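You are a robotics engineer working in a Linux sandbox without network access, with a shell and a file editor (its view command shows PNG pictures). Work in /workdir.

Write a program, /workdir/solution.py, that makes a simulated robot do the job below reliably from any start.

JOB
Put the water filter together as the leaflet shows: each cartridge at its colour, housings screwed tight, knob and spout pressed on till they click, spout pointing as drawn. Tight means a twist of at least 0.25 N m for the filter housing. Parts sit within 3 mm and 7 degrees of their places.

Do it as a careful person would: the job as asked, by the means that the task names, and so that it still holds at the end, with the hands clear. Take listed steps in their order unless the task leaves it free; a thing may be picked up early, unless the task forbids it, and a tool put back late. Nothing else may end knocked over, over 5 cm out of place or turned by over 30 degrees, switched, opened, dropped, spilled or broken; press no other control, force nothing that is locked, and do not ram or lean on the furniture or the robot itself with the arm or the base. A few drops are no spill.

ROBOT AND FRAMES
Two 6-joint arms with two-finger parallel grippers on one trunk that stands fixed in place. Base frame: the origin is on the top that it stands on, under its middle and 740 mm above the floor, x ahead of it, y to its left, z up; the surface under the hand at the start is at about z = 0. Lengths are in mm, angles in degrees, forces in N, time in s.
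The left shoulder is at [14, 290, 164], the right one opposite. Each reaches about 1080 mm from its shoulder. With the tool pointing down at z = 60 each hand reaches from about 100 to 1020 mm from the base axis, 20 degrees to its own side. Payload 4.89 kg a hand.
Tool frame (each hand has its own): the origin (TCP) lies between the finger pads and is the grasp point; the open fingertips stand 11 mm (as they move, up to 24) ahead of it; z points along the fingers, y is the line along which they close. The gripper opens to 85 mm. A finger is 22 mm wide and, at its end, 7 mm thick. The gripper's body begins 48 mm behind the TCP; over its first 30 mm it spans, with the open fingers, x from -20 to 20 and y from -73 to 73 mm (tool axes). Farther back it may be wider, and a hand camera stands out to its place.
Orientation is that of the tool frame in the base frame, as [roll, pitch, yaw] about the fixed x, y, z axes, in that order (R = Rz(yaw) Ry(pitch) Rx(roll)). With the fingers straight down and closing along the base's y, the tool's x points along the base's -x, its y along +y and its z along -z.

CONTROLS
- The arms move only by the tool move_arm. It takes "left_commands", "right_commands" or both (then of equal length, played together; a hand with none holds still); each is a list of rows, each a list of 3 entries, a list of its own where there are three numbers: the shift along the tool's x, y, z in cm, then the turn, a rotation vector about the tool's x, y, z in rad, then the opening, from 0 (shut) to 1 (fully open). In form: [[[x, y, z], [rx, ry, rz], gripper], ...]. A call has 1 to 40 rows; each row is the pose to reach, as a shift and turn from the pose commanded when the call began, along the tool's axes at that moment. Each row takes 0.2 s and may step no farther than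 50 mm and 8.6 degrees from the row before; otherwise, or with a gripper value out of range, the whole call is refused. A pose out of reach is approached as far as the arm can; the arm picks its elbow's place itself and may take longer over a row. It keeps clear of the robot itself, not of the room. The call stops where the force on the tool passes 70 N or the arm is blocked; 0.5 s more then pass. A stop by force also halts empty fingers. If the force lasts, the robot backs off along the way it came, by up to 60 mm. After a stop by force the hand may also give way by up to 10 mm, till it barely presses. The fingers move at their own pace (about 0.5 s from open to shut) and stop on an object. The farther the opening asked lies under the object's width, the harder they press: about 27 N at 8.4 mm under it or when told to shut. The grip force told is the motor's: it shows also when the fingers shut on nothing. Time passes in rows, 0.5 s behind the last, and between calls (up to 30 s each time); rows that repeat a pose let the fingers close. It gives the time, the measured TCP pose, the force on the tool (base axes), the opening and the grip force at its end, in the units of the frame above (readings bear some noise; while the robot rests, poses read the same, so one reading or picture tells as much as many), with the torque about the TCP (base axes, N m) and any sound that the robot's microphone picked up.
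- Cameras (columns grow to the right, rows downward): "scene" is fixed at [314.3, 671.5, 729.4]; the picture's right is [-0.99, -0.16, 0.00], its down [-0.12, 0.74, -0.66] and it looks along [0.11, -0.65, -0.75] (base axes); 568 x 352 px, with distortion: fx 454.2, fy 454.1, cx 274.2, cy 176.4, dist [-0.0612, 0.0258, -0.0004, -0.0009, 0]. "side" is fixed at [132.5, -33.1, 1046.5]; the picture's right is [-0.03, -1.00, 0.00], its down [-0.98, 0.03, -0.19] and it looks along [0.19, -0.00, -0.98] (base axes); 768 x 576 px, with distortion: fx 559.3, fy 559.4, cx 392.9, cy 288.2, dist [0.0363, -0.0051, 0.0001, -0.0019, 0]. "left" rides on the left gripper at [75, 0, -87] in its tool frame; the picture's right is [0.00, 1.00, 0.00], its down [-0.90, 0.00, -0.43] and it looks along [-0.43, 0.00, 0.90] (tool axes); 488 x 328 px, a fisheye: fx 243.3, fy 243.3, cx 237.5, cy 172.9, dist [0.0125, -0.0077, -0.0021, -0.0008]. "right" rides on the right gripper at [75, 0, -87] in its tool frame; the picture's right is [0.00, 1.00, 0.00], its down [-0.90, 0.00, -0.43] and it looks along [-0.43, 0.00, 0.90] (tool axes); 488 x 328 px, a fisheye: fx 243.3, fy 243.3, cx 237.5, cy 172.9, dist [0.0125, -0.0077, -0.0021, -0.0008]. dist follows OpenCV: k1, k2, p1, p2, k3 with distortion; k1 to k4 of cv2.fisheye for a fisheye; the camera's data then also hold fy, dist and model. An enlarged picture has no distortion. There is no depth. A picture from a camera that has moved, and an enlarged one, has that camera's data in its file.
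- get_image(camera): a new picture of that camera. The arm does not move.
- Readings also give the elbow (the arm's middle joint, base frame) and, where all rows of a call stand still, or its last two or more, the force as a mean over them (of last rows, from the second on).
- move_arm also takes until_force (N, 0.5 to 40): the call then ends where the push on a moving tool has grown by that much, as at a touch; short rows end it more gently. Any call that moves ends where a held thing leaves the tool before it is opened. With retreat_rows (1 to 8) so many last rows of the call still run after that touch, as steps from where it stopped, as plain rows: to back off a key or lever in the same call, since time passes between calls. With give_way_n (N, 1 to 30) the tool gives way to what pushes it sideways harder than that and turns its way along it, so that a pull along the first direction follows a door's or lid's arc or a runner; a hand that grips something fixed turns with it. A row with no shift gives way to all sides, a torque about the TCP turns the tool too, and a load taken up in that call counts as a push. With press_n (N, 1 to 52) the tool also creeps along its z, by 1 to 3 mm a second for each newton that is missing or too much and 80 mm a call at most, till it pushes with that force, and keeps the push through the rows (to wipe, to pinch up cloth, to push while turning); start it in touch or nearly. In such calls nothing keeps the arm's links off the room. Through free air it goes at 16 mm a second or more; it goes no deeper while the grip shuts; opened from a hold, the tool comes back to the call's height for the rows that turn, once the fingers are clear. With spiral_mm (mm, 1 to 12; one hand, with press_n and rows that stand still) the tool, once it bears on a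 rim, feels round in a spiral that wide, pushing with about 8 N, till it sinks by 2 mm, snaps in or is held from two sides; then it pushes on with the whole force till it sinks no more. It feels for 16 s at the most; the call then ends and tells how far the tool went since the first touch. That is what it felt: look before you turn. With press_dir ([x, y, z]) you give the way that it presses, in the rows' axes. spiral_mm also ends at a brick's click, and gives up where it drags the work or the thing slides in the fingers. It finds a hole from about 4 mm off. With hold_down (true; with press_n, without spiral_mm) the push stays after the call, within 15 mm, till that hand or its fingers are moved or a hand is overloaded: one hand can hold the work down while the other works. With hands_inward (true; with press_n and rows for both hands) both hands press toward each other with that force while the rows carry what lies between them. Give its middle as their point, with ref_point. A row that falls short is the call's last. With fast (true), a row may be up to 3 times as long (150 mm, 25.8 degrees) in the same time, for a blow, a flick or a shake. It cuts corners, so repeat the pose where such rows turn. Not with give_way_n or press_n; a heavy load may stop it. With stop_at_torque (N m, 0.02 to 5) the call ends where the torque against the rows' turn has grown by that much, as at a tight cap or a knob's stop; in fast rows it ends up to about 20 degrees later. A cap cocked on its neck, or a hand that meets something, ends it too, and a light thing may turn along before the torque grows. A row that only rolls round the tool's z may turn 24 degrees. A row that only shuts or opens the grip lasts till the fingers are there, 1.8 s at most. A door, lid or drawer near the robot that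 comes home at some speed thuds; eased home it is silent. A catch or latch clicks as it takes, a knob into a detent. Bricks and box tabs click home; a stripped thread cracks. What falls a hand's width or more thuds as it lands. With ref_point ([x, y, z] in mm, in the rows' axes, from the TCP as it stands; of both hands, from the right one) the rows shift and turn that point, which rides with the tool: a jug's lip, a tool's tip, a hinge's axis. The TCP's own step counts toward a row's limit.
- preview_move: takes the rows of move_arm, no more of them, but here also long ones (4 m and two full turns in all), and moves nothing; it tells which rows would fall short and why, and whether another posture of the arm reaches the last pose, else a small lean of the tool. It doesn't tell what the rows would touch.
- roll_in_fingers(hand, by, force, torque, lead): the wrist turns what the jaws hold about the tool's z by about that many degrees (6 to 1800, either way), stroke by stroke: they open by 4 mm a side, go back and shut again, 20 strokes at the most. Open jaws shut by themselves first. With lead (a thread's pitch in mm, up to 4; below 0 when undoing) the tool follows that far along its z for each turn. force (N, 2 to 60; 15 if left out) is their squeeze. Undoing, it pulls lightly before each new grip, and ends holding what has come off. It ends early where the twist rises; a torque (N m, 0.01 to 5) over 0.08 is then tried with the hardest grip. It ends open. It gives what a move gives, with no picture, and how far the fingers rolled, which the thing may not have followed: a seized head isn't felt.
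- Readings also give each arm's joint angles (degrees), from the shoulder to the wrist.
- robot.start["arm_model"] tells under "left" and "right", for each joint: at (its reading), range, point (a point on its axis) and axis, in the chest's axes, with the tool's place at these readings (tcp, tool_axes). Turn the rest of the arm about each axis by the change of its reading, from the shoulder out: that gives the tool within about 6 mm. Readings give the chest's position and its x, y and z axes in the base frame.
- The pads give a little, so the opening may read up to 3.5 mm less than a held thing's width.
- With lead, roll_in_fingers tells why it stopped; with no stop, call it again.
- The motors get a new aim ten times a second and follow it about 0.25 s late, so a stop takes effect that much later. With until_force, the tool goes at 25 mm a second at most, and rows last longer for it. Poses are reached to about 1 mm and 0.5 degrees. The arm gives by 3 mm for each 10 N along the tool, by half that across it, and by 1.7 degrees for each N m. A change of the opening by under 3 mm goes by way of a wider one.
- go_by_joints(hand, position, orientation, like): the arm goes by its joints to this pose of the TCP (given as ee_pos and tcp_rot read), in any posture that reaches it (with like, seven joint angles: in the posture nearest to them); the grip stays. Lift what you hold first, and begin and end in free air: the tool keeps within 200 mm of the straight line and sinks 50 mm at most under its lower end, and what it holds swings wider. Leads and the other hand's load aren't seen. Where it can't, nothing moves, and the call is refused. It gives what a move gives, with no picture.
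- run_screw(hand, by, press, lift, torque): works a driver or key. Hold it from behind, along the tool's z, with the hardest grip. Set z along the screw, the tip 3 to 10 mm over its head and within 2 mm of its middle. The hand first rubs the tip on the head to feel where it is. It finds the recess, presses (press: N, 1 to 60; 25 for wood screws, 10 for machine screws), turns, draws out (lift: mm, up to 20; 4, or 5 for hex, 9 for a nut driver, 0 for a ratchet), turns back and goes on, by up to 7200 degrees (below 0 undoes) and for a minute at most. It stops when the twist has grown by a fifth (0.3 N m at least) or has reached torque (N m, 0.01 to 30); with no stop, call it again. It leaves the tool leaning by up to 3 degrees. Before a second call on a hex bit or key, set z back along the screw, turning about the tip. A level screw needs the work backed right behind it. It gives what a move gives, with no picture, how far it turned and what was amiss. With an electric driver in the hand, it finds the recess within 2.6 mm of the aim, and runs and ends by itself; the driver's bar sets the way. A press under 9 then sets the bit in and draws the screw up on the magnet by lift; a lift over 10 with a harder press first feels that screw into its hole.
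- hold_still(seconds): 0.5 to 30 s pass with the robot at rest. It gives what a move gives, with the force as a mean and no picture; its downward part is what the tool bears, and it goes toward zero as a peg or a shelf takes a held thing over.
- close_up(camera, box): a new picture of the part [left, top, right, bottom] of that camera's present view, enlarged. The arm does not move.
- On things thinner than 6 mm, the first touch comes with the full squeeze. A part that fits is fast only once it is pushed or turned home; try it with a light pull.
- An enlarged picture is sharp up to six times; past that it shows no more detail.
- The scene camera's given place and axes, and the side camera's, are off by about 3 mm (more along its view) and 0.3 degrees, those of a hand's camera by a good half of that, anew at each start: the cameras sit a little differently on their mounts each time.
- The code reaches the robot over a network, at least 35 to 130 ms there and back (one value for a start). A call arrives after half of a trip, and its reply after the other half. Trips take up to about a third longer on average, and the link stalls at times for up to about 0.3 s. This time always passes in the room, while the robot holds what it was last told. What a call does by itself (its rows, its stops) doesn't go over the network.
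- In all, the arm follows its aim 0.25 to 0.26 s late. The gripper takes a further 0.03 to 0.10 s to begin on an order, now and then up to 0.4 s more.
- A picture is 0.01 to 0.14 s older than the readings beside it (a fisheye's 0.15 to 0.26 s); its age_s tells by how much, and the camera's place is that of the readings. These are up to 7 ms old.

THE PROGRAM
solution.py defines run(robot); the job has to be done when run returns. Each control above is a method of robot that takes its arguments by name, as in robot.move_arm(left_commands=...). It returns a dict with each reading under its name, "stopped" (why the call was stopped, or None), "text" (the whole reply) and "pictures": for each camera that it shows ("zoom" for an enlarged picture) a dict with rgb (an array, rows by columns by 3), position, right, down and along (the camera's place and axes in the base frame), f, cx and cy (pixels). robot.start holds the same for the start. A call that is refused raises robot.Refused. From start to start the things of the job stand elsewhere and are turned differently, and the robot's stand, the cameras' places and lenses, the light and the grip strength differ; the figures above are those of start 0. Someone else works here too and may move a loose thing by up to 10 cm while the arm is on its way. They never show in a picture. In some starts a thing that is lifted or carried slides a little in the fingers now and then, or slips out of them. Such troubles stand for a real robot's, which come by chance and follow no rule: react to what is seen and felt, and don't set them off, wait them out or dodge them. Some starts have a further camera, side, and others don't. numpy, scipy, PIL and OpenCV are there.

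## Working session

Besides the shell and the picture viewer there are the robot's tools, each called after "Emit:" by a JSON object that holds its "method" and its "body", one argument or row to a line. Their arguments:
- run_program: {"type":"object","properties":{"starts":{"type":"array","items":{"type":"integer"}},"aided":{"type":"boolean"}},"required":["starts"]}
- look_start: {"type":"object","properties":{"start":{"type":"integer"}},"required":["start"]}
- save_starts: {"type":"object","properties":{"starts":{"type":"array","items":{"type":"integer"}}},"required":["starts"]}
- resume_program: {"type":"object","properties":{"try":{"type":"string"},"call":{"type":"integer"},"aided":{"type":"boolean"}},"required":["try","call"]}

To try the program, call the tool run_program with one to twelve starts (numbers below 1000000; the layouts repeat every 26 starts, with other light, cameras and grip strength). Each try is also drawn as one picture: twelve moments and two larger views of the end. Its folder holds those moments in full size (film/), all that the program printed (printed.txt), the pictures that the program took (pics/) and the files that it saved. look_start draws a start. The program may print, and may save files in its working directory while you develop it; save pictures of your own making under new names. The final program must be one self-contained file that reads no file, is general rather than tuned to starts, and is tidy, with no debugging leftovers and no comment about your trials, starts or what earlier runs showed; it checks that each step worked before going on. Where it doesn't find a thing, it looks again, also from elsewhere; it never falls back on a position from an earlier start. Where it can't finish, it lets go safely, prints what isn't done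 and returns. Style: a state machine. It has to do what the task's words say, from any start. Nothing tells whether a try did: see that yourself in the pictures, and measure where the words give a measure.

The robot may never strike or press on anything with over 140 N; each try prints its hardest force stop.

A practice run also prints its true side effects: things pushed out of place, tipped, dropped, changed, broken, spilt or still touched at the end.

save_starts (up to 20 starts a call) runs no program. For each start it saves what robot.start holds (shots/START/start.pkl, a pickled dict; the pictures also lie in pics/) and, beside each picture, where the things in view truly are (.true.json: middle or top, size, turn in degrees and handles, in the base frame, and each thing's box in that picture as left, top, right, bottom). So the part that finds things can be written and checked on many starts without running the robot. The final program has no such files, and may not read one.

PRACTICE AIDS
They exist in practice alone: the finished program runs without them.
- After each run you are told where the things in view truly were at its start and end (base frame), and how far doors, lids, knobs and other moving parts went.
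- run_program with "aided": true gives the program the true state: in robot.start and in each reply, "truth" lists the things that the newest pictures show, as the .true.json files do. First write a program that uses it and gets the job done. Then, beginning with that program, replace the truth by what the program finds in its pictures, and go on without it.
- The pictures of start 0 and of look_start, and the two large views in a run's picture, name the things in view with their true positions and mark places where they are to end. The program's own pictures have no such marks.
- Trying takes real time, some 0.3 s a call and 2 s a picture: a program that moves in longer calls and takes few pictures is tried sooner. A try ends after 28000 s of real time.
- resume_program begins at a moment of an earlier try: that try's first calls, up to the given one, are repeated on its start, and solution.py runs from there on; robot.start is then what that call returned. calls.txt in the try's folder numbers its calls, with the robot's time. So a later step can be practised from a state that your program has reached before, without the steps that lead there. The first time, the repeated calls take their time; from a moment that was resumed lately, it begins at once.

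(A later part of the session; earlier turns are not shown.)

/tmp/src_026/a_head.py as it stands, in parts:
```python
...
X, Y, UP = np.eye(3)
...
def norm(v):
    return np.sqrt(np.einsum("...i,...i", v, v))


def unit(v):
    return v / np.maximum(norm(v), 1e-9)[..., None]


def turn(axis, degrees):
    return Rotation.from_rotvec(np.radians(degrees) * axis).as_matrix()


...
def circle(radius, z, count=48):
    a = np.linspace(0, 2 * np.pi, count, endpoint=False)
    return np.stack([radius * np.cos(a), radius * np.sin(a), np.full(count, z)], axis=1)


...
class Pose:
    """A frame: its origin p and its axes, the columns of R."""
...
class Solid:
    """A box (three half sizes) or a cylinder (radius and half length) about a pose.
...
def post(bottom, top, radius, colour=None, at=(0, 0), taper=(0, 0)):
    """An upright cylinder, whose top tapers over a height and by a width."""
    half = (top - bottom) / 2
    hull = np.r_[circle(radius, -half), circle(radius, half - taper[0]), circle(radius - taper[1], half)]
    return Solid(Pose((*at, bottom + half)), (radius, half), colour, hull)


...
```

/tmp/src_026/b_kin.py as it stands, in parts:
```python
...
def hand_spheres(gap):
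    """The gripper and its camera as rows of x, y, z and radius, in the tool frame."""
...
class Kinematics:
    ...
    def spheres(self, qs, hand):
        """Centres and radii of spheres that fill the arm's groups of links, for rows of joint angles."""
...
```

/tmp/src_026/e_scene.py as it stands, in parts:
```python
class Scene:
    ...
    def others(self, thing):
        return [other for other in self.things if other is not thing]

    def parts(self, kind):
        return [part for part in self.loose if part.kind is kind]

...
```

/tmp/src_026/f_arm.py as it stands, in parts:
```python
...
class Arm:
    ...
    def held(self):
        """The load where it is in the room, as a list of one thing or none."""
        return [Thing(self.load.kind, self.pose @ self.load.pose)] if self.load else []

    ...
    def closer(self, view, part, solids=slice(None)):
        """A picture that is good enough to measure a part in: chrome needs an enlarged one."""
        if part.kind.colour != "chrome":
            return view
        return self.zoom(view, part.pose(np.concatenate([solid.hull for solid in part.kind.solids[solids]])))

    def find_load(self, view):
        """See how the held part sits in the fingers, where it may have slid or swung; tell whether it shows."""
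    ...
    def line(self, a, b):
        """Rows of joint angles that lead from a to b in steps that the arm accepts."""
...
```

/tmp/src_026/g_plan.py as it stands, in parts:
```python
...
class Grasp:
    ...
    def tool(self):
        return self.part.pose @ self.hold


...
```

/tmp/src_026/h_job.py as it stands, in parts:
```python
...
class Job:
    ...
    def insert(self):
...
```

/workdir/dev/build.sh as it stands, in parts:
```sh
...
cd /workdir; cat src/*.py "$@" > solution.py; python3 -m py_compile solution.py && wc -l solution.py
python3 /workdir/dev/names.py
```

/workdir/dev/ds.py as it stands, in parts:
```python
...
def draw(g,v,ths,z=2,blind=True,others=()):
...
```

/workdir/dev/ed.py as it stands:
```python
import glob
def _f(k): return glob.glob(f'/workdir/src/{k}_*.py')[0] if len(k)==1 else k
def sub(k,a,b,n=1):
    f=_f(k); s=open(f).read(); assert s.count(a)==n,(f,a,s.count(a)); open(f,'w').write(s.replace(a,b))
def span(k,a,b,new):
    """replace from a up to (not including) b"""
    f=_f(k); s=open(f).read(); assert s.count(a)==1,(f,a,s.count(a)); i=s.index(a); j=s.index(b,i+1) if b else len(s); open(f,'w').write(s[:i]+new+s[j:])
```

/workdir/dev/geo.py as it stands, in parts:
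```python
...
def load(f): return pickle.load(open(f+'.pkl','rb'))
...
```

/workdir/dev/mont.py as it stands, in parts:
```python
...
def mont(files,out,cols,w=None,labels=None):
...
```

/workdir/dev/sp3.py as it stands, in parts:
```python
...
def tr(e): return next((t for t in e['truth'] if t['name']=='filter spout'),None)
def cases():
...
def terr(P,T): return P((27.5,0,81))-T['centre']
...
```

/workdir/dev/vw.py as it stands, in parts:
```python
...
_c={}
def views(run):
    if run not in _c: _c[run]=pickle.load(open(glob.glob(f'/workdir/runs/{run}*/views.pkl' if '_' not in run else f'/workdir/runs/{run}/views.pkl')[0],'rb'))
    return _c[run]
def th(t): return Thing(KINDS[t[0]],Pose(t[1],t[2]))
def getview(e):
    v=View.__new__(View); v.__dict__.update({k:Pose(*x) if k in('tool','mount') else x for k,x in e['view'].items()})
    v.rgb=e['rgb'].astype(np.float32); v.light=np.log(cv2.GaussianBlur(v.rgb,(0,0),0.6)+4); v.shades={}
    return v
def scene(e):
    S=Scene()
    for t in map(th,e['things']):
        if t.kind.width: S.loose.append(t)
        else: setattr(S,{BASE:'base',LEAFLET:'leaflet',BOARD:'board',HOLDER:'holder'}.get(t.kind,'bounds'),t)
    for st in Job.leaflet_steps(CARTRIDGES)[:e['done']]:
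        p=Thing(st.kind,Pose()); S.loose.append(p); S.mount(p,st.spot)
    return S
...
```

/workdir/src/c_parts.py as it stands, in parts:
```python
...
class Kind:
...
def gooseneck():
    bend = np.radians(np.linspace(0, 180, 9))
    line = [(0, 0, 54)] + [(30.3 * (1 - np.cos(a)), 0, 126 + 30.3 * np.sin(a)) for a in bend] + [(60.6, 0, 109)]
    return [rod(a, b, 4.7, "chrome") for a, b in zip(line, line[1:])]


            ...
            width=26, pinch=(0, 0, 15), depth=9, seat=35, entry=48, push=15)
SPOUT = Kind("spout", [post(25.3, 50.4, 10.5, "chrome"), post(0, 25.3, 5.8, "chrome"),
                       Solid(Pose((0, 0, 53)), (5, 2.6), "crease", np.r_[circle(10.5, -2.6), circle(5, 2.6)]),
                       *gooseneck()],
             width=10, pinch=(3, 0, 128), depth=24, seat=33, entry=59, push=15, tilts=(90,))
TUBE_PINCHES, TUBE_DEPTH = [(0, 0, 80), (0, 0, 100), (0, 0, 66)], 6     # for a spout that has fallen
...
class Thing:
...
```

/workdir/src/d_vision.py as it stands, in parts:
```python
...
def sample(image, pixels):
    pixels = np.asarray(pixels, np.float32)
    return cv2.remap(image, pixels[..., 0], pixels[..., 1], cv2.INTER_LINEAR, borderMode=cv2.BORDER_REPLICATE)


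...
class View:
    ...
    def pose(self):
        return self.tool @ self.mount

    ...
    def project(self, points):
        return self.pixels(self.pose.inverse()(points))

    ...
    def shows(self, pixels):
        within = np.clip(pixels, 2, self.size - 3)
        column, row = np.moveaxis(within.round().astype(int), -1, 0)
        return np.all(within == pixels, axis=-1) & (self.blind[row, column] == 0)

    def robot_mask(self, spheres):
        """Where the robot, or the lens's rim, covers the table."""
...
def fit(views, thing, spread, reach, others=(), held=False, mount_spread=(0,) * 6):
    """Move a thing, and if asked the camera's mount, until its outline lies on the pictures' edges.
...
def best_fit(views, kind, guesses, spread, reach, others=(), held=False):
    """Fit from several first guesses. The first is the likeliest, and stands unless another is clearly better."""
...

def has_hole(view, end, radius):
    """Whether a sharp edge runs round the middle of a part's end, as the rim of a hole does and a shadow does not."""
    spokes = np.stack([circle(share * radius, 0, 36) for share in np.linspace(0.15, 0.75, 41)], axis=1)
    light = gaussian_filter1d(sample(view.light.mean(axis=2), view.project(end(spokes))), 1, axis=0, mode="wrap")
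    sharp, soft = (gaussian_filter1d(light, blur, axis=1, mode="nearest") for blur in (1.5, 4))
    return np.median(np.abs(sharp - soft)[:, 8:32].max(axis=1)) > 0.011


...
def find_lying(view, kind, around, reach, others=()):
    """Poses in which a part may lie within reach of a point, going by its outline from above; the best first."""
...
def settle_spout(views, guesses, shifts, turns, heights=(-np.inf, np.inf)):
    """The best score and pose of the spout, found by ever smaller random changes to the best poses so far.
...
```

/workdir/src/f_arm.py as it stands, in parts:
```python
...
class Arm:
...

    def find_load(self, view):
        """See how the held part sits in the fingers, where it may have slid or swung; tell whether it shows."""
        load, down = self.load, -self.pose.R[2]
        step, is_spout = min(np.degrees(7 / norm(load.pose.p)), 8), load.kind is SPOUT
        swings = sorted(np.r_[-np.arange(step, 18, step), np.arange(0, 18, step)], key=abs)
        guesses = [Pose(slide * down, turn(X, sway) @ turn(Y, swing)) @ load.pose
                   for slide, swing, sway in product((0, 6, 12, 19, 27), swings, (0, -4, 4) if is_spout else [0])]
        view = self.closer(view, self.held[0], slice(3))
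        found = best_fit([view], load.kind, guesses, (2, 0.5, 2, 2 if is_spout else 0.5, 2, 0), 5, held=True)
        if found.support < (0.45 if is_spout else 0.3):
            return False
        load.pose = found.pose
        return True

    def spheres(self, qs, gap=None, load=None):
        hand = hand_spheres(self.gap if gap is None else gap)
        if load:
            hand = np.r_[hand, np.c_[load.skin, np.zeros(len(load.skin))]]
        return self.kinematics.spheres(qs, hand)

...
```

View /tmp/m0.png

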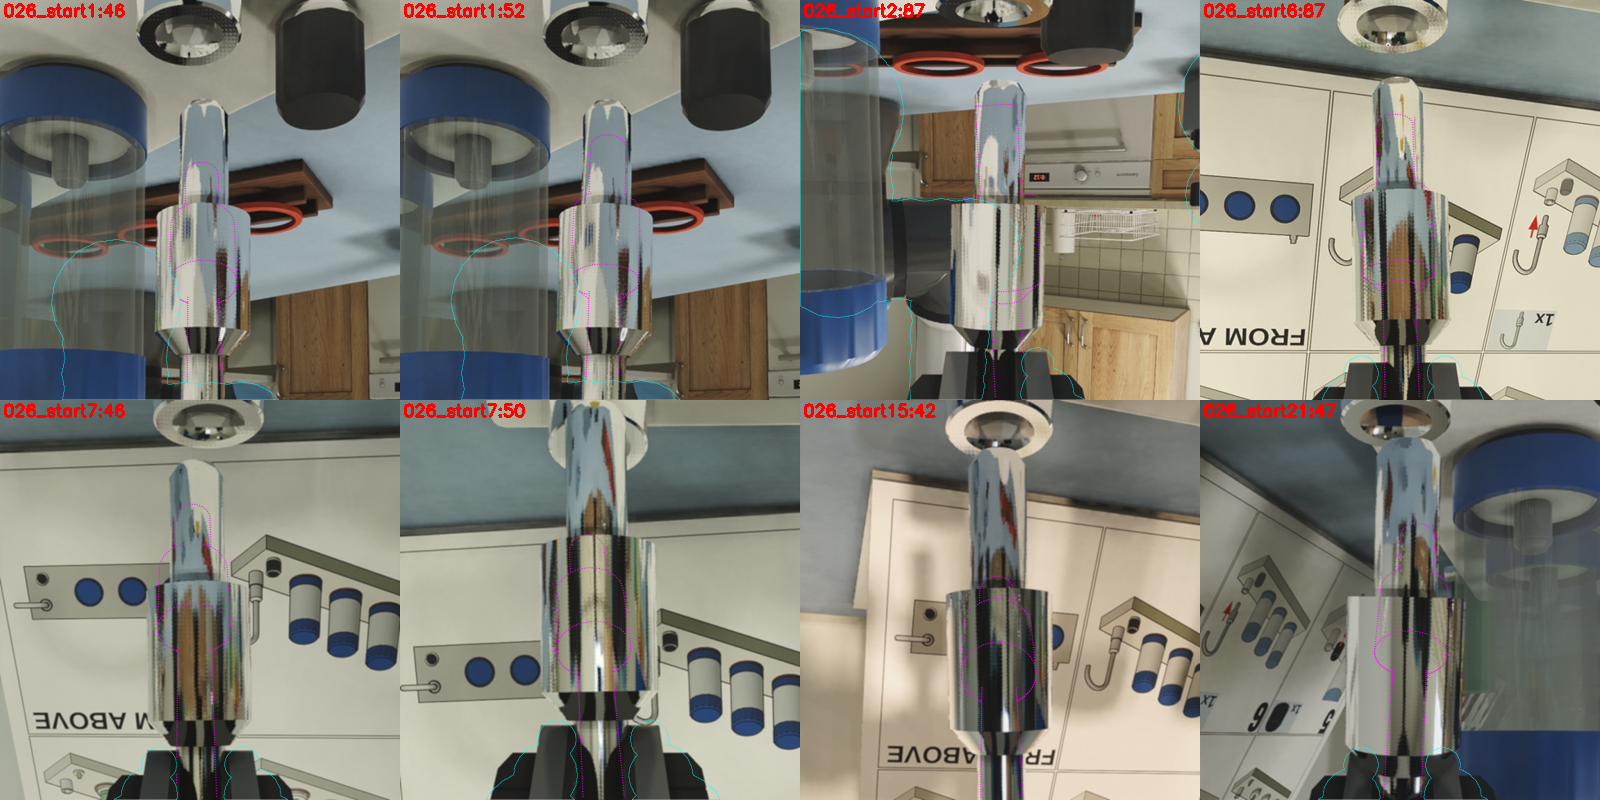

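```bash
cd /workdir && cat > dev/sp4.py <<'E'
from sp3 import *
C=cases(); ims=[]; lab=[]
for run,i,es,T in C['held'][int(sys.argv[1])::2]:
    e=es[0]; v=getview(e); tool=v.tool; L=th(e['load']).pose; t0=time.time()
    h=hand_spheres(10); v.blind=v.robot_mask(np.c_[tool(h[:,:3]),h[:,3]])
    across=np.cross(Y,L.axis)
    g=[Pose(a*L.axis+c*across,turn(Y,s))@L for a,c,s in product(range(-12,13,4),(-6,0,6),range(-16,17,8))]
    F=[fit([v],Thing(SPOUT,p),(3,.5,3,2,4,0),3,held=True) for p in g]
    out=''
    for key in (lambda f:f.support,lambda f:f.evidence,lambda f:f.evidence*f.support):
        f=max(F,key=key); f=fit([v],Thing(SPOUT,f.pose),(3,.5,3,2,4,0),2,held=True); Q=tool@f.pose
        out+=' | %.2f %3.0f tilt %4.1f %s'%(f.support,f.evidence,Q.tilt,terr(Q,T).round().astype(int))
    print(run[9:],i,'T',T['tilt'],out,'%.0fs'%(time.time()-t0),flush=True)
    ims.append(draw(G,v,[Thing(SPOUT,Q)])); lab.append(f'{run}:{i}')
mont(ims[:8],'/tmp/m%s.png'%sys.argv[1],4,400,lab[:8])
E
export OMP_NUM_THREADS=1; python3 dev/sp4.py 0 > /tmp/a.txt & python3 dev/sp4.py 1 > /tmp/b.txt; wait; sort /tmp/a.txt /tmp/b.txt
```

```text
1 46 T 1  | 0.68  94 tilt  0.5 [-4  2  1] | 0.68  94 tilt  0.5 [-4  2  1] | 0.68  94 tilt  0.5 [-4  2  1] 11s
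1 48 T 1  | 0.63  84 tilt  0.3 [-4  3  1] | 0.70  91 tilt  1.8 [-2  1  2] | 0.63  84 tilt  0.3 [-4  3  1] 11s
1 52 T 1  | 0.63  82 tilt  1.1 [-4  2  1] | 0.63  82 tilt  1.1 [-4  2  1] | 0.63  82 tilt  1.1 [-4  2  1] 10s
15 40 T 13  | 0.60  91 tilt  9.2 [15  5 -1] | 0.60  91 tilt  9.2 [15  5 -1] | 0.60  91 tilt  9.2 [15  5 -1] 12s
15 42 T 11  | 0.58  88 tilt  6.5 [15  5  0] | 0.58  88 tilt  6.5 [15  5  0] | 0.58  88 tilt  6.5 [15  5  0] 13s
15 44 T 11  | 0.61  88 tilt  7.2 [16  5 -1] | 0.61  88 tilt  7.2 [16  5 -1] | 0.61  88 tilt  7.2 [16  5 -1] 13s
2 85 T 5  | 0.65  79 tilt  5.4 [1 0 2] | 0.51  76 tilt 13.2 [ 6 -2  1] | 0.65  79 tilt  5.4 [1 0 2] 11s
2 87 T 4  | 0.65  81 tilt  5.0 [1 1 1] | 0.65  81 tilt  5.0 [1 1 1] | 0.65  81 tilt  5.0 [1 1 1] 12s
2 89 T 4  | 0.62  81 tilt  4.1 [1 0 1] | 0.62  81 tilt  4.1 [1 0 1] | 0.62  81 tilt  4.1 [1 0 1] 11s
21 47 T 12  | 0.61  91 tilt  9.4 [1 5 2] | 0.61  91 tilt  9.4 [1 5 2] | 0.61  91 tilt  9.4 [1 5 2] 12s
21 49 T 12  | 0.60  61 tilt  8.2 [ 4 14  2] | 0.58  86 tilt  9.6 [2 4 2] | 0.58  86 tilt  9.6 [2 4 2] 13s
21 52 T 13  | 0.61  64 tilt  8.2 [ 4 16  2] | 0.54  94 tilt  7.6 [ 1  2 -2] | 0.50  84 tilt  9.7 [2 5 2] 13s
23 92 T 2  | 0.66  89 tilt  2.4 [5 1 1] | 0.66  89 tilt  2.4 [5 1 1] | 0.66  89 tilt  2.4 [5 1 1] 12s
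23 94 T 5  | 0.58  82 tilt  1.5 [5 1 0] | 0.58  82 tilt  1.5 [5 1 0] | 0.58  82 tilt  1.5 [5 1 0] 12s
23 96 T 3  | 0.66  83 tilt  7.1 [6 1 0] | 0.54  87 tilt  8.9 [ 1  0 -3] | 0.66  83 tilt  7.1 [6 1 0] 11s
6 87 T 1  | 0.47  27 tilt 14.9 [-5 -2 18] | 0.52  87 tilt  4.8 [6 1 2] | 0.52  87 tilt  4.8 [6 1 2] 11s
6 89 T 12  | 0.53  35 tilt 18.7 [8 2 9] | 0.54  86 tilt  0.1 [ 0  0 -8] | 0.58  89 tilt  1.6 [-1  0 -2] 12s
7 46 T 2  | 0.72  44 tilt 12.7 [ 0 -1 18] | 0.42  76 tilt  5.0 [12 -1  1] | 0.52  70 tilt  1.5 [14 -1  6] 11s
7 48 T 12  | 0.55  75 tilt 13.0 [16 -1 -2] | 0.55  75 tilt 13.0 [16 -1 -2] | 0.55  75 tilt 13.0 [16 -1 -2] 12s
7 50 T 19  | 0.69  94 tilt 19.2 [10 -2 -2] | 0.69  94 tilt 19.2 [10 -2 -2] | 0.69  94 tilt 19.2 [10 -2 -2] 13s
```

View /tmp/m0.png

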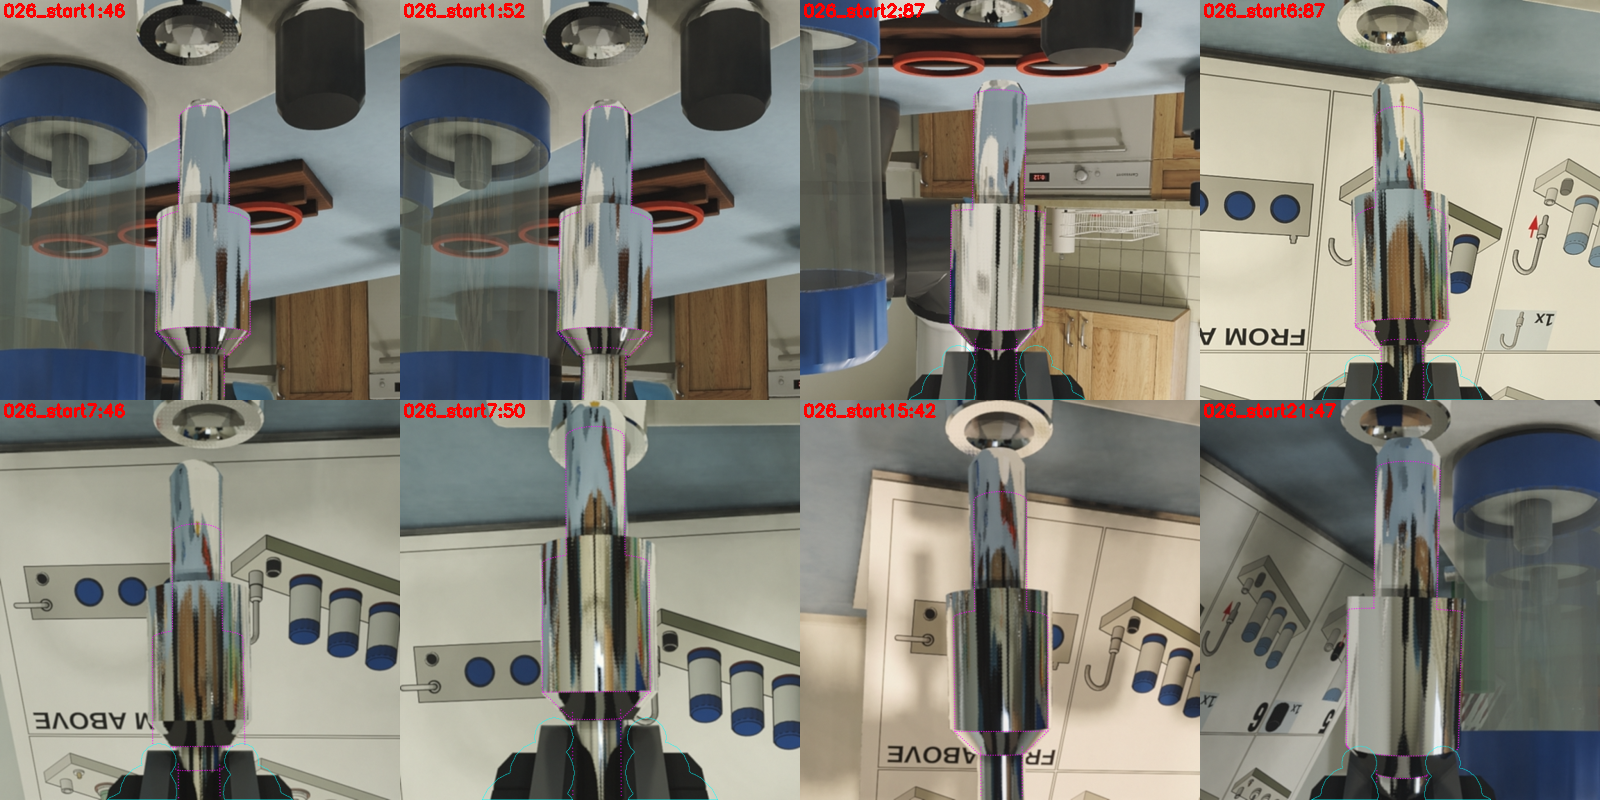

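```bash
cd /workdir && cat > dev/sp5.py <<'E'
from sp3 import *
C=cases(); ims=[]
for run,i,es,T in C['inspect']:
    Z=[getview(e) for e in es]; e=es[-1]; S=scene(e); part=S.parts(SPOUT)[0]; O=S.others(part)
    if norm(terr(part.pose,T))>40: continue
    s,P=settle_spout(Z,find_lying(Z[1],SPOUT,part.middle,40,O)[:12],np.eye(3),.8*np.eye(3),(0,32))
    print(run,i,'%.2f'%s,terr(P,T).round(1),round(P.tilt),T['tilt'],T['size'])
    if norm(terr(P,T))>3 or len(ims)>=8: continue
    v=Z[1]; side=unit(np.cross(P.axis,P(30*UP)-v.pose.p))
    zs=np.arange(-10,170,1/8); xs=np.arange(-14,14,1/8)
    g=P.p+zs[None,:,None]*P.axis+xs[:,None,None]*side
    im=sample(v.rgb,v.project(g)).astype(np.uint8)[::2] .copy()
    for z in range(0,170,5): cv2.line(im,(int((z+10)*8),0),(int((z+10)*8),14 if z%10==0 else 7),(255,0,255),1)
    for z in (0,25.3,50.4,55.6,161): cv2.line(im,(int((z+10)*8),100),(int((z+10)*8),112),(255,0,0),1)
    ims.append(im)
cv2.imwrite('/tmp/m.png',np.concatenate(ims)[...,::-1])
E
export OMP_NUM_THREADS=1; python3 dev/sp5.py
```

```text
026_start1 42 0.77 [ 1.  -0.4 -1.2] 93 93 [76.0, 21.0, 162.0]
026_start2 41 0.56 [ 3.1  0.7 -0.5] 94 91 [76.0, 21.0, 162.0]
026_start2 49 0.67 [2.5 0.1 0.8] 94 91 [76.0, 21.0, 162.0]
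026_start2 57 0.74 [1.7 0.6 0. ] 94 91 [76.0, 21.0, 162.0]
026_start2 65 0.76 [ 0.1  0.3 -1.7] 93 93 [76.0, 21.0, 162.0]
026_start2 73 0.78 [ 2.1  3.6 -1.7] 95 93 [76.0, 21.0, 162.0]
026_start2 81 0.77 [ 0.5 -2.9  0.9] 93 93 [76.0, 21.0, 162.0]
026_start6 83 0.73 [1.1 0.5 0.3] 93 93 [76.0, 21.0, 162.0]
026_start7 42 0.72 [-0.1  0.4  0. ] 98 98 [76.0, 21.0, 162.0]
026_start15 36 0.58 [ 1.4  1.6 -7.6] 89 90 [76.0, 21.0, 162.0]
026_start21 43 0.65 [-0.4  0.  -4.9] 104 105 [76.0, 21.0, 162.0]
026_start23 66 0.49 [-6.8 -0.  20.5] 100 93 [76.0, 21.0, 162.0]
026_start23 88 0.74 [4.  1.3 0.1] 95 93 [76.0, 21.0, 162.0]
```

View /tmp/m.png

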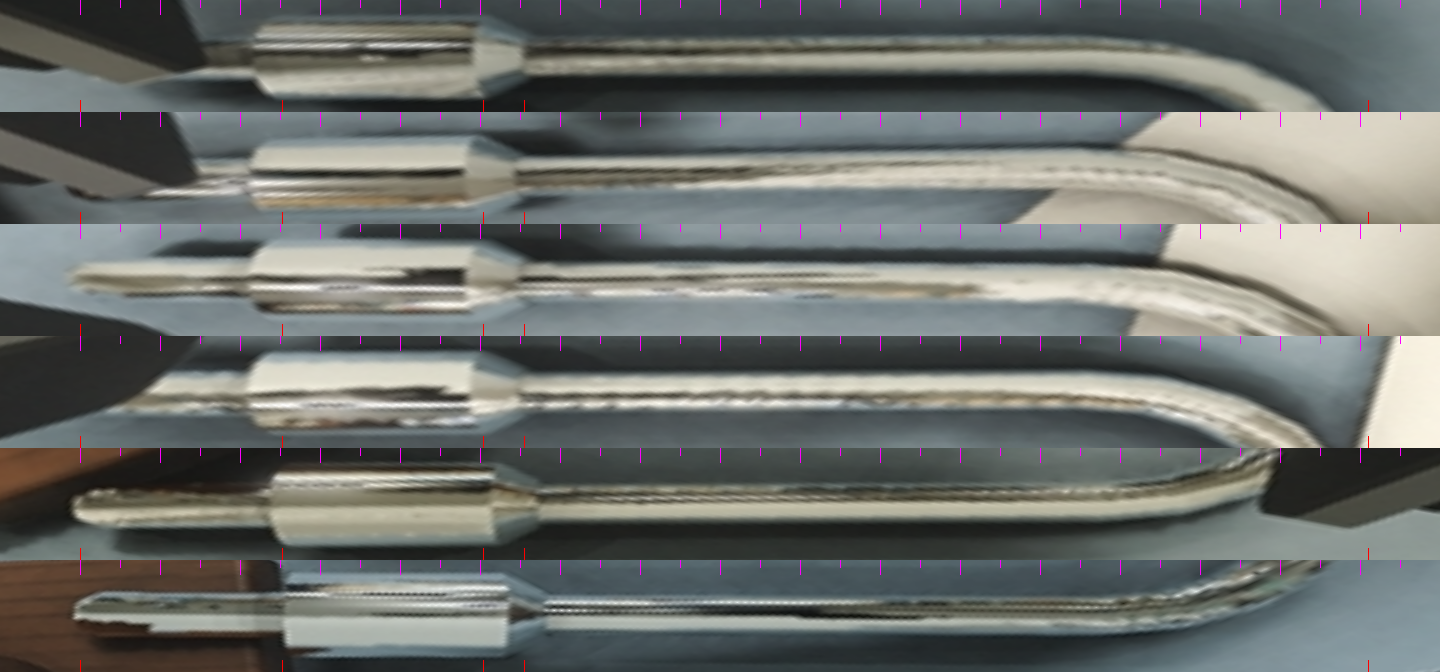

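```bash
cd /workdir && cat > dev/sp4.py <<'E'
from sp3 import *
C=cases()
def model(a,b,c,rp=5.8,rc=10.5):
    SPOUT.solids[:3]=[post(a,b,rc,"chrome"),Solid(Pose((0,0,a/2)),(rp,a/2),"chrome",np.r_[circle(rp-1.5,-a/2),circle(rp,2-a/2),circle(rp,a/2)]),Solid(Pose((0,0,(b+c)/2)),(5,(c-b)/2),"crease",np.r_[circle(rc,(b-c)/2),circle(5,(c-b)/2)])]
H=[c for c in C['held'] if (c[0][9:],c[1]) in [('1',46),('15',40),('2',85),('21',47),('23',92),('6',87),('7',46),('7',48)]]
for m in eval(sys.argv[2]):
  model(*m); ims=[]; lab=[]; out=''; tot=0
  for run,i,es,T in H:
    e=es[0]; v=getview(e); tool=v.tool; L=th(e['load']).pose; t0=time.time()
    h=hand_spheres(10); v.blind=v.robot_mask(np.c_[tool(h[:,:3]),h[:,3]])
    across=np.cross(Y,L.axis)
    g=[Pose(a*L.axis+c*across,turn(Y,s))@L for a,c,s in product(range(-10,11,5),(-5,0,5),range(-16,17,8))]
    F=[fit([v],Thing(SPOUT,p),(3,.5,3,2,4,0),3,held=True) for p in g]
    F=sorted(F,key=lambda f:-f.evidence*f.support)[:5]
    f=max(F+[fit([v],Thing(SPOUT,f.pose),(3,.5,3,2,4,0),2,held=True) for f in F],key=lambda f:f.evidence*f.support); Q=tool@f.pose
    out+=' | %.2f %.0f %.0f/%d'%(f.support,f.evidence,Q.tilt,T['tilt']); tot+=f.evidence*f.support
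    ims.append(draw(G,v,[Thing(SPOUT,Q)])); lab.append(f'{run}:{i}')
  print(m,round(tot),out,flush=True)
  mont(ims[:8],'/tmp/m%s.png'%sys.argv[1],4,400,lab[:8])
E
export OMP_NUM_THREADS=1; python3 dev/sp4.py 0 '[(22,50,56),(26,54,60),(24,52,58)]' > /tmp/a.txt & python3 dev/sp4.py 1 '[(25,52,58),(24,51,57),(26,52,58)]' > /tmp/b.txt; wait; cat /tmp/a.txt /tmp/b.txt
```

```text
(22, 50, 56) 449  | 0.66 91 2/1 | 0.68 82 2/5 | 0.57 91 0/1 | 0.66 84 2/2 | 0.67 89 13/12 | 0.66 85 13/13 | 0.64 92 11/12 | 0.63 79 5/2
(26, 54, 60) 473  | 0.64 92 5/1 | 0.61 84 8/5 | 0.74 101 4/1 | 0.57 82 8/2 | 0.66 92 12/12 | 0.61 92 15/13 | 0.70 99 13/12 | 0.65 83 3/2
(24, 52, 58) 434  | 0.65 92 2/1 | 0.69 84 5/5 | 0.57 85 3/1 | 0.54 75 14/2 | 0.71 91 14/12 | 0.66 82 11/13 | 0.67 84 6/12 | 0.64 82 7/2
(25, 52, 58) 478  | 0.72 99 2/1 | 0.73 89 6/5 | 0.57 94 5/1 | 0.49 82 7/2 | 0.64 83 13/12 | 0.73 101 15/13 | 0.72 91 14/12 | 0.67 83 2/2
(24, 51, 57) 453  | 0.71 103 1/1 | 0.66 85 5/5 | 0.52 85 15/1 | 0.58 70 10/2 | 0.65 89 13/12 | 0.71 99 15/13 | 0.68 82 15/12 | 0.65 85 8/2
(26, 52, 58) 462  | 0.72 101 1/1 | 0.74 92 6/5 | 0.53 93 5/1 | 0.56 69 15/2 | 0.68 88 16/12 | 0.66 92 14/13 | 0.57 96 10/12 | 0.64 91 0/2
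```

View /tmp/m0.png

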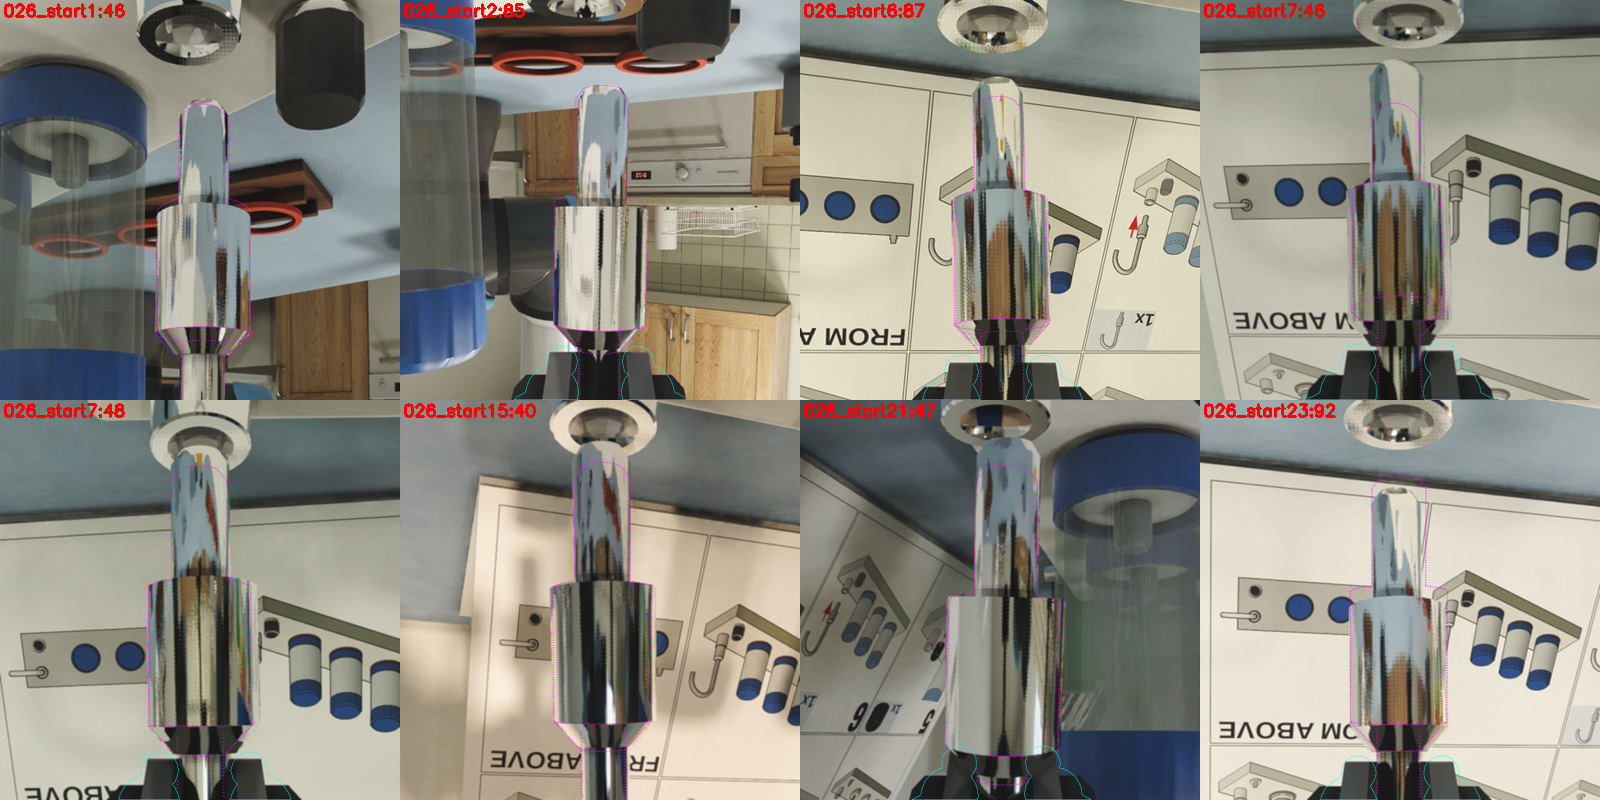

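```bash
cd /workdir && export OMP_NUM_THREADS=1; python3 dev/sp4.py 0 '[(26,53,59),(26,54,60,6)]' > /tmp/a.txt & python3 dev/sp4.py 1 '[(27,54,60),(26,53,59,6)]' > /tmp/b.txt; wait; cat /tmp/a.txt /tmp/b.txt
```

```text
(26, 53, 59) 482  | 0.78 96 3/1 | 0.71 83 3/5 | 0.70 99 4/1 | 0.55 82 7/2 | 0.68 92 13/12 | 0.71 98 15/13 | 0.63 84 13/12 | 0.63 77 6/2
(26, 54, 60, 6) 402  | 0.66 86 6/1 | 0.62 68 7/5 | 0.56 86 7/1 | 0.58 77 2/2 | 0.62 87 13/12 | 0.56 93 8/13 | 0.71 81 13/12 | 0.59 78 3/2
(27, 54, 60) 540  | 0.74 96 5/1 | 0.77 95 7/5 | 0.70 88 1/1 | 0.67 92 2/2 | 0.66 91 12/12 | 0.76 106 14/13 | 0.77 100 12/12 | 0.64 86 2/2
(26, 53, 59, 6) 433  | 0.75 92 3/1 | 0.69 79 6/5 | 0.63 81 4/1 | 0.58 85 7/2 | 0.63 84 14/12 | 0.68 89 14/13 | 0.60 72 11/12 | 0.63 86 3/2
```

View /tmp/m0.png

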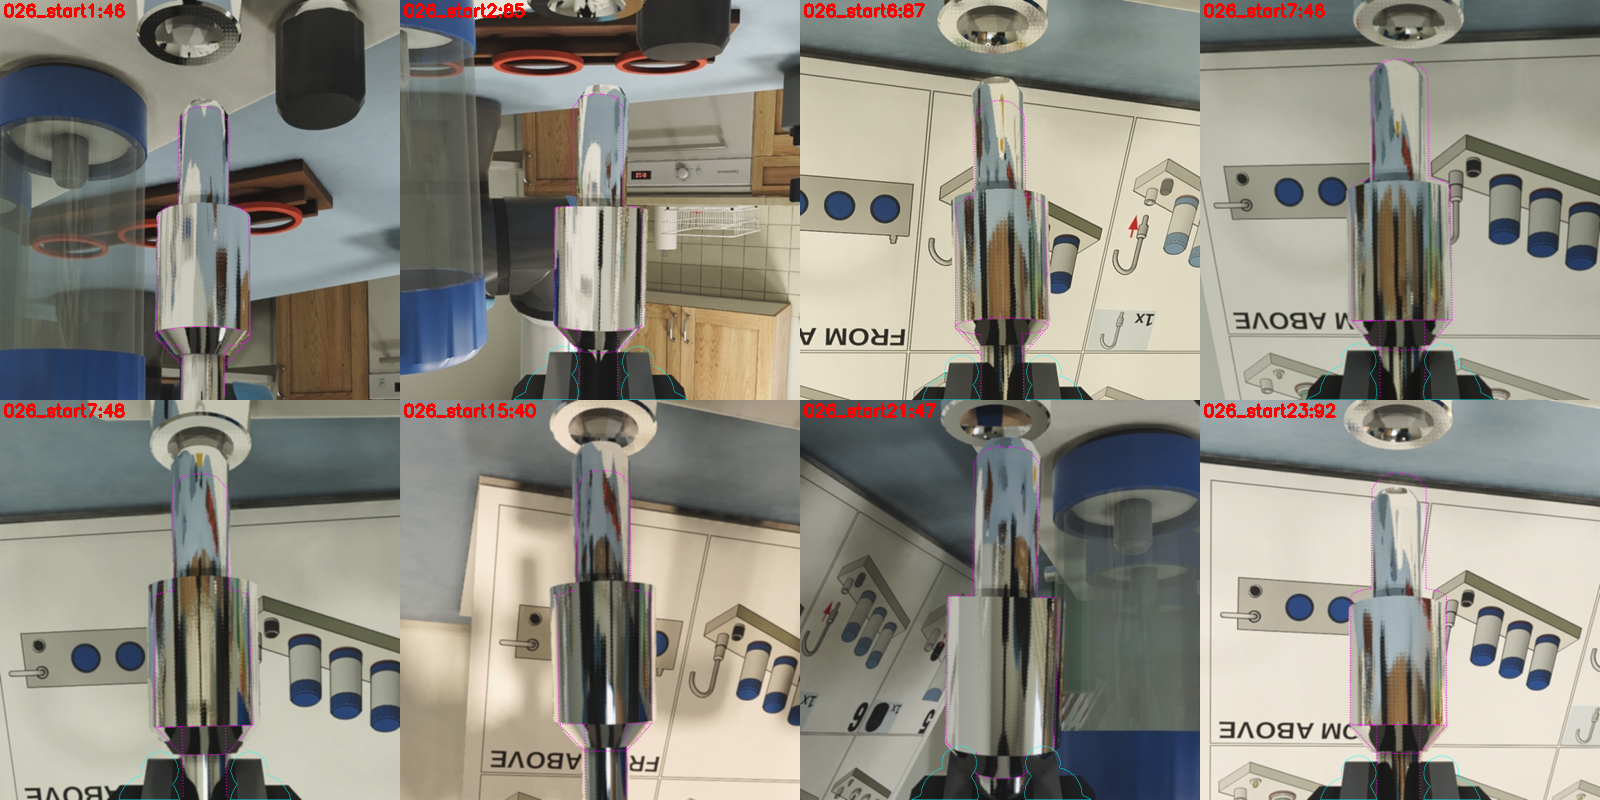

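```bash
cd /workdir && export OMP_NUM_THREADS=1; python3 dev/sp4.py 0 '[(28,55,61),(28,54,60),(27,54,60,5.6),(27,54,60,5.6,10.3)]' > /tmp/a.txt & python3 dev/sp4.py 1 '[(27,53,59),(28,56,62),(28,55,61,5.6),(27,53.5,59.5,5.7,10.4)]' > /tmp/b.txt; wait; cat /tmp/a.txt /tmp/b.txt
```

```text
(28, 55, 61) 516  | 0.69 90 6/1 | 0.75 93 10/5 | 0.66 89 1/1 | 0.67 93 2/2 | 0.63 89 13/12 | 0.73 98 13/13 | 0.80 103 10/12 | 0.63 82 2/2
(28, 54, 60) 455  | 0.69 90 2/1 | 0.62 86 7/5 | 0.69 92 4/1 | 0.65 91 2/2 | 0.65 87 13/12 | 0.66 93 15/13 | 0.53 92 11/12 | 0.62 83 3/2
(27, 54, 60, 5.6) 568  | 0.75 91 0/1 | 0.76 98 6/5 | 0.72 100 3/1 | 0.63 89 2/2 | 0.58 84 4/12 | 0.81 113 14/13 | 0.83 102 13/12 | 0.72 100 2/2
(27, 54, 60, 5.6, 10.3) 511  | 0.67 91 4/1 | 0.69 81 7/5 | 0.69 99 3/1 | 0.60 90 2/2 | 0.65 93 12/12 | 0.76 114 13/13 | 0.67 85 10/12 | 0.71 95 2/2
(27, 53, 59) 472  | 0.65 88 2/1 | 0.71 85 7/5 | 0.61 91 4/1 | 0.65 91 2/2 | 0.68 93 13/12 | 0.67 85 17/13 | 0.63 95 8/12 | 0.64 92 2/2
(28, 56, 62) 525  | 0.63 90 8/1 | 0.62 77 2/5 | 0.73 99 1/1 | 0.60 79 14/2 | 0.72 95 13/12 | 0.78 105 11/13 | 0.84 111 12/12 | 0.67 84 3/2
(28, 55, 61, 5.6) 558  | 0.70 95 5/1 | 0.71 89 9/5 | 0.68 105 3/1 | 0.66 96 2/2 | 0.67 86 17/12 | 0.74 106 14/13 | 0.84 108 10/12 | 0.70 98 2/2
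(27, 53.5, 59.5, 5.7, 10.4) 489  | 0.72 97 3/1 | 0.75 95 7/5 | 0.62 89 4/1 | 0.59 89 2/2 | 0.64 83 14/12 | 0.77 107 13/13 | 0.50 74 13/12 | 0.72 95 3/2
```

```bash
cd /workdir && python3 - <<'E'
import sys; sys.path.insert(0,'/workdir/dev')
from ed import *
span('c','SPOUT = Kind("spout"','             width=10,','''SPOUT = Kind("spout", [post(27, 54, 10.5, "chrome"),
                       Solid(Pose((0, 0, 13.5)), (5.6, 13.5), "chrome",
                             np.r_[circle(4.1, -13.5), circle(5.6, -11.5), circle(5.6, 13.5)]),
                       Solid(Pose((0, 0, 57)), (5, 3), "crease", np.r_[circle(10.5, -3), circle(5, 3)]), *gooseneck()],
''')
sub('c','line = [(0, 0, 54)]','line = [(0, 0, 60)]')
sub('d','''def has_hole(view''','''def fit_held(view, load):
    """How a part sits in the fingers, where it may have slid or swung."""
    kind, step = load.kind, min(np.degrees(7 / norm(load.pose.p)), 8)
    slides = [-slide * view.tool.R[2] for slide in (0, 6, 12, 19, 27)]
    swings = sorted(np.r_[-np.arange(step, 18, step), np.arange(0, 18, step)], key=abs)
    sways, spread = [0], (2, 0.5, 2, 0.5, 2, 0)
    if kind is SPOUT and load.pose.tilt > 135:
        sways, spread = (0, -4, 4), (2, 0.5, 2, 2, 2, 0)
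    elif kind is SPOUT:
        slides = [along * load.pose.axis + across * np.cross(Y, load.pose.axis)
                  for along, across in product((0, -5, 5, -10, -15, -20), (0, -5, 5))]
        spread = 3, 0.5, 3, 2, 4, 0
    guesses = [Pose(slide, turn(X, sway) @ turn(Y, swing)) @ load.pose
               for slide, swing, sway in product(slides, swings, sways)]
    return best_fit([view], kind, guesses, spread, 3 if kind is SPOUT else 5, held=True)


def has_hole(view''')
span('f','    def find_load(self, view):','    def spheres(self','''    def find_load(self, view):
        """See how the held part sits in the fingers; tell whether it shows."""
        view = self.closer(view, self.held[0], slice(3))
        hand = hand_spheres(self.gap)
        blind, view.blind = view.blind, view.robot_mask(np.c_[view.tool(hand[:, :3]), hand[:, 3]])
        found = fit_held(view, self.load)
        if found.support < (0.45 if self.load.kind is SPOUT else 0.3):
            return False
        self.load.pose = found.pose
        return True

''')
E
cat > dev/sp6.py <<'E'
from sp3 import *
from vw import _c
def normal():
    if os.path.exists('/tmp/spn.pkl'): return pickle.load(open('/tmp/spn.pkl','rb'))
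    out=dict(top=[],aim=[],check=[])
    for d in sorted(glob.glob('/workdir/runs/02[1345]_start*')):
        run=d.split('/')[-1]
        if not os.path.exists(d+'/views.pkl'): continue
        V=views(run); last=None; n=set()
        for i,e in enumerate(V):
            last=tr(e) or last
            if e['view']['is_fisheye'] or not last or e['state'] in n: continue
            k={'align':'top','aim':'aim','check':'check'}.get(e['state'])
            if k and (tr(e) or tr(V[i-1])): out[k].append((run,i,[e],last)); n.add(e['state'])
        _c.clear()
    pickle.dump(out,open('/tmp/spn.pkl','wb')); return out
if __name__=='__main__':
  mode=sys.argv[1]; errs=[]
  for run,i,es,T in (cases()['held'] if mode=='held' else normal()['top']):
    e=es[0]; v=getview(e); tool=v.tool; t0=time.time()
    h=hand_spheres(10); v.blind=v.robot_mask(np.c_[tool(h[:,:3]),h[:,3]])
    f=fit_held(v,th(e['load'])); Q=tool@f.pose; o=e['fits'][0]; old=Pose(o[1],o[2])
    print(run,i,'sup %.2f ev %3.0f tilt %4.1f/%d'%(f.support,f.evidence,Q.tilt,T['tilt']),(tool.R.T@terr(Q,T)).round(1),'| old %.2f %.1f'%(o[3],old.tilt),(tool.R.T@terr(old,T)).round(1),'foot moved',(tool.R.T@(Q.p-old.p)).round(1),'%.0fs'%(time.time()-t0),flush=True)
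E
export OMP_NUM_THREADS=1; python3 dev/sp6.py top > /tmp/a.txt & python3 dev/sp6.py held > /tmp/b.txt; wait; cat /tmp/a.txt; cut -c1-75 /tmp/b.txt
```

```text
023_start0 61 sup 0.72 ev 122 tilt  1.2/2 [-0.2  1.2  3. ] | old 0.68 1.5 [-0.6  1.2  0.1] foot moved [-0.  -0.1  3. ] 0s
023_start15 53 sup 0.86 ev 142 tilt  0.8/2 [0.1 0.8 2.4] | old 0.80 1.2 [-0.2  0.8 -0.7] foot moved [-0.1 -0.   3.2] 0s
023_start16 54 sup 0.75 ev 117 tilt  1.0/2 [-0.2 -0.4  2.6] | old 0.75 1.9 [-0.8 -0.4 -0.2] foot moved [-0.6  0.1  3.3] 0s
023_start17 50 sup 0.71 ev 109 tilt  0.9/1 [ 0.6 -0.2  2.2] | old 0.71 1.2 [ 0.1 -0.1 -0.6] foot moved [-0.1 -0.   2.9] 0s
023_start19 51 sup 0.76 ev 108 tilt  5.1/5 [-0.5 -1.3  3.3] | old 0.37 9.3 [17.6 -6.7  3.2] foot moved [-35.6  11.8   6.9] 24s
023_start20 51 sup 0.78 ev 123 tilt  0.7/1 [1.2 1.1 1.4] | old 0.74 1.0 [ 0.8  1.1 -1.6] foot moved [-0.2 -0.   3.2] 0s
023_start21 47 sup 0.79 ev 124 tilt  0.7/1 [ 0.7 -0.7  2.2] | old 0.77 1.0 [ 0.2 -0.7 -0.5] foot moved [-0.1  0.1  2.9] 0s
023_start22 48 sup 0.78 ev 123 tilt  0.5/1 [ 0.3 -0.5  2.8] | old 0.78 0.8 [-0.1 -0.5 -0.1] foot moved [-0.1 -0.   3.1] 0s
023_start23 53 sup 0.81 ev 130 tilt  0.7/1 [-0.2  1.1  2.8] | old 0.80 1.2 [-0.5  1.2 -0.2] foot moved [-0.3  0.   3.3] 0s
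023_start24 49 sup 0.81 ev 118 tilt  4.8/5 [-0.5 -1.   2.9] | old 0.32 3.9 [ 4.6 -4.3 10.1] foot moved [-3.7  8.  -7.7] 23s
023_start25 55 sup 0.77 ev 122 tilt  0.9/2 [-0.3 -0.1  2.5] | old 0.72 1.3 [-0.7 -0.1 -0.5] foot moved [-0.3  0.1  3.2] 0s
024_start1 17 sup 0.80 ev 136 tilt  1.0/2 [ 0.2 -2.1  3.2] | old 0.80 1.5 [-0.2 -2.1  0.2] foot moved [-0.2  0.   3.2] 0s
024_start2 17 sup 0.78 ev 127 tilt  0.7/2 [ 0.8 -0.2  2.7] | old 0.76 1.6 [ 0.3 -0.2 -0.2] foot moved [-0.7 -0.   3.3] 0s
024_start3 17 sup 0.79 ev 130 tilt  0.8/2 [ 0.3 -0.8  2.4] | old 0.78 1.2 [-0.1 -0.8 -0.7] foot moved [-0.2  0.   3.3] 0s
025_start19 17 sup 0.79 ev 141 tilt  0.7/1 [-0.2  1.2  2.9] | old 0.72 1.1 [-0.7  1.2 -0.1] foot moved [-0.1  0.   3.2] 0s
025_start2 17 sup 0.77 ev 126 tilt  0.9/2 [0.4 0.3 2.3] | old 0.74 1.8 [-0.3  0.5 -0.3] foot moved [-0.6  0.3  3.1] 0s
025_start23 17 sup 0.87 ev 145 tilt  0.7/1 [0.2 0.6 2.4] | old 0.87 1.1 [-0.2  0.6 -0.7] foot moved [-0.3  0.   3.3] 0s
025_start6 17 sup 0.75 ev 122 tilt  0.7/1 [ 0.1 -0.4  1.8] | old 0.75 1.2 [-0.3 -0.4 -1.2] foot moved [-0.3  0.   3.3] 0s
026_start1 46 sup 0.70 ev  97 tilt  2.2/1 [0.3 0.9 4.3] | old 0.37 3.6 [-0.
026_start1 48 sup 0.69 ev  96 tilt  4.0/1 [0.9 0.9 0.9] | old 0.35 3.3 [-0.
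026_start1 52 sup 0.67 ev  93 tilt  4.4/1 [1.2 1.5 0.7] | old 0.56 8.9 [2.6
026_start2 85 sup 0.76 ev 101 tilt  6.5/5 [ 1.2 -0.3  1.2] | old 0.63 0.8 [
026_start2 87 sup 0.73 ev  94 tilt  5.4/4 [ 1.2 -0.9  2. ] | old 0.62 0.4 [
026_start2 89 sup 0.73 ev  95 tilt  1.9/4 [-1.6  0.1  9.1] | old 0.63 5.9 [
026_start6 87 sup 0.70 ev 104 tilt  3.4/1 [-2.  -0.8 10. ] | old 0.60 10.8 
026_start6 89 sup 0.76 ev 110 tilt 13.8/12 [-2.1 -0.1  9.6] | old 0.60 0.4 
026_start7 46 sup 0.64 ev  91 tilt  2.3/2 [-5.5 -0.9 16.4] | old 0.49 11.1 
026_start7 48 sup 0.53 ev  81 tilt  3.3/12 [-5.5 -0.8 12.6] | old 0.46 6.3 
026_start7 50 sup 0.67 ev 106 tilt 18.7/19 [-7.2 -1.1 18.4] | old 0.51 9.1 
026_start15 40 sup 0.79 ev 118 tilt 13.7/13 [-0.5  0.3 10.7] | old 0.49 2.2
026_start15 42 sup 0.80 ev 122 tilt 11.9/11 [-0.5  0.6 10.3] | old 0.40 4.4
026_start15 44 sup 0.82 ev 126 tilt 11.7/11 [-0.5  0.4 11.1] | old 0.52 2.2
026_start21 47 sup 0.79 ev 111 tilt 11.8/12 [-0.6  0.6  6.2] | old 0.25 5.2
026_start21 49 sup 0.84 ev 113 tilt 13.8/12 [-1.  -0.2  7.5] | old 0.26 5.0
026_start21 52 sup 0.56 ev  94 tilt 10.0/13 [-1.2 -0.9  7.4] | old 0.33 15.
026_start23 92 sup 0.75 ev  99 tilt  2.4/2 [-3.1 -0.9 11.8] | old 0.66 3.0 
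026_start23 94 sup 0.74 ev  95 tilt  1.8/5 [-2.2 -1.2 12.2] | old 0.61 7.5 
026_start23 96 sup 0.70 ev  95 tilt  6.3/3 [-3.2 -0.3 11.9] | old 0.60 1.5 
```

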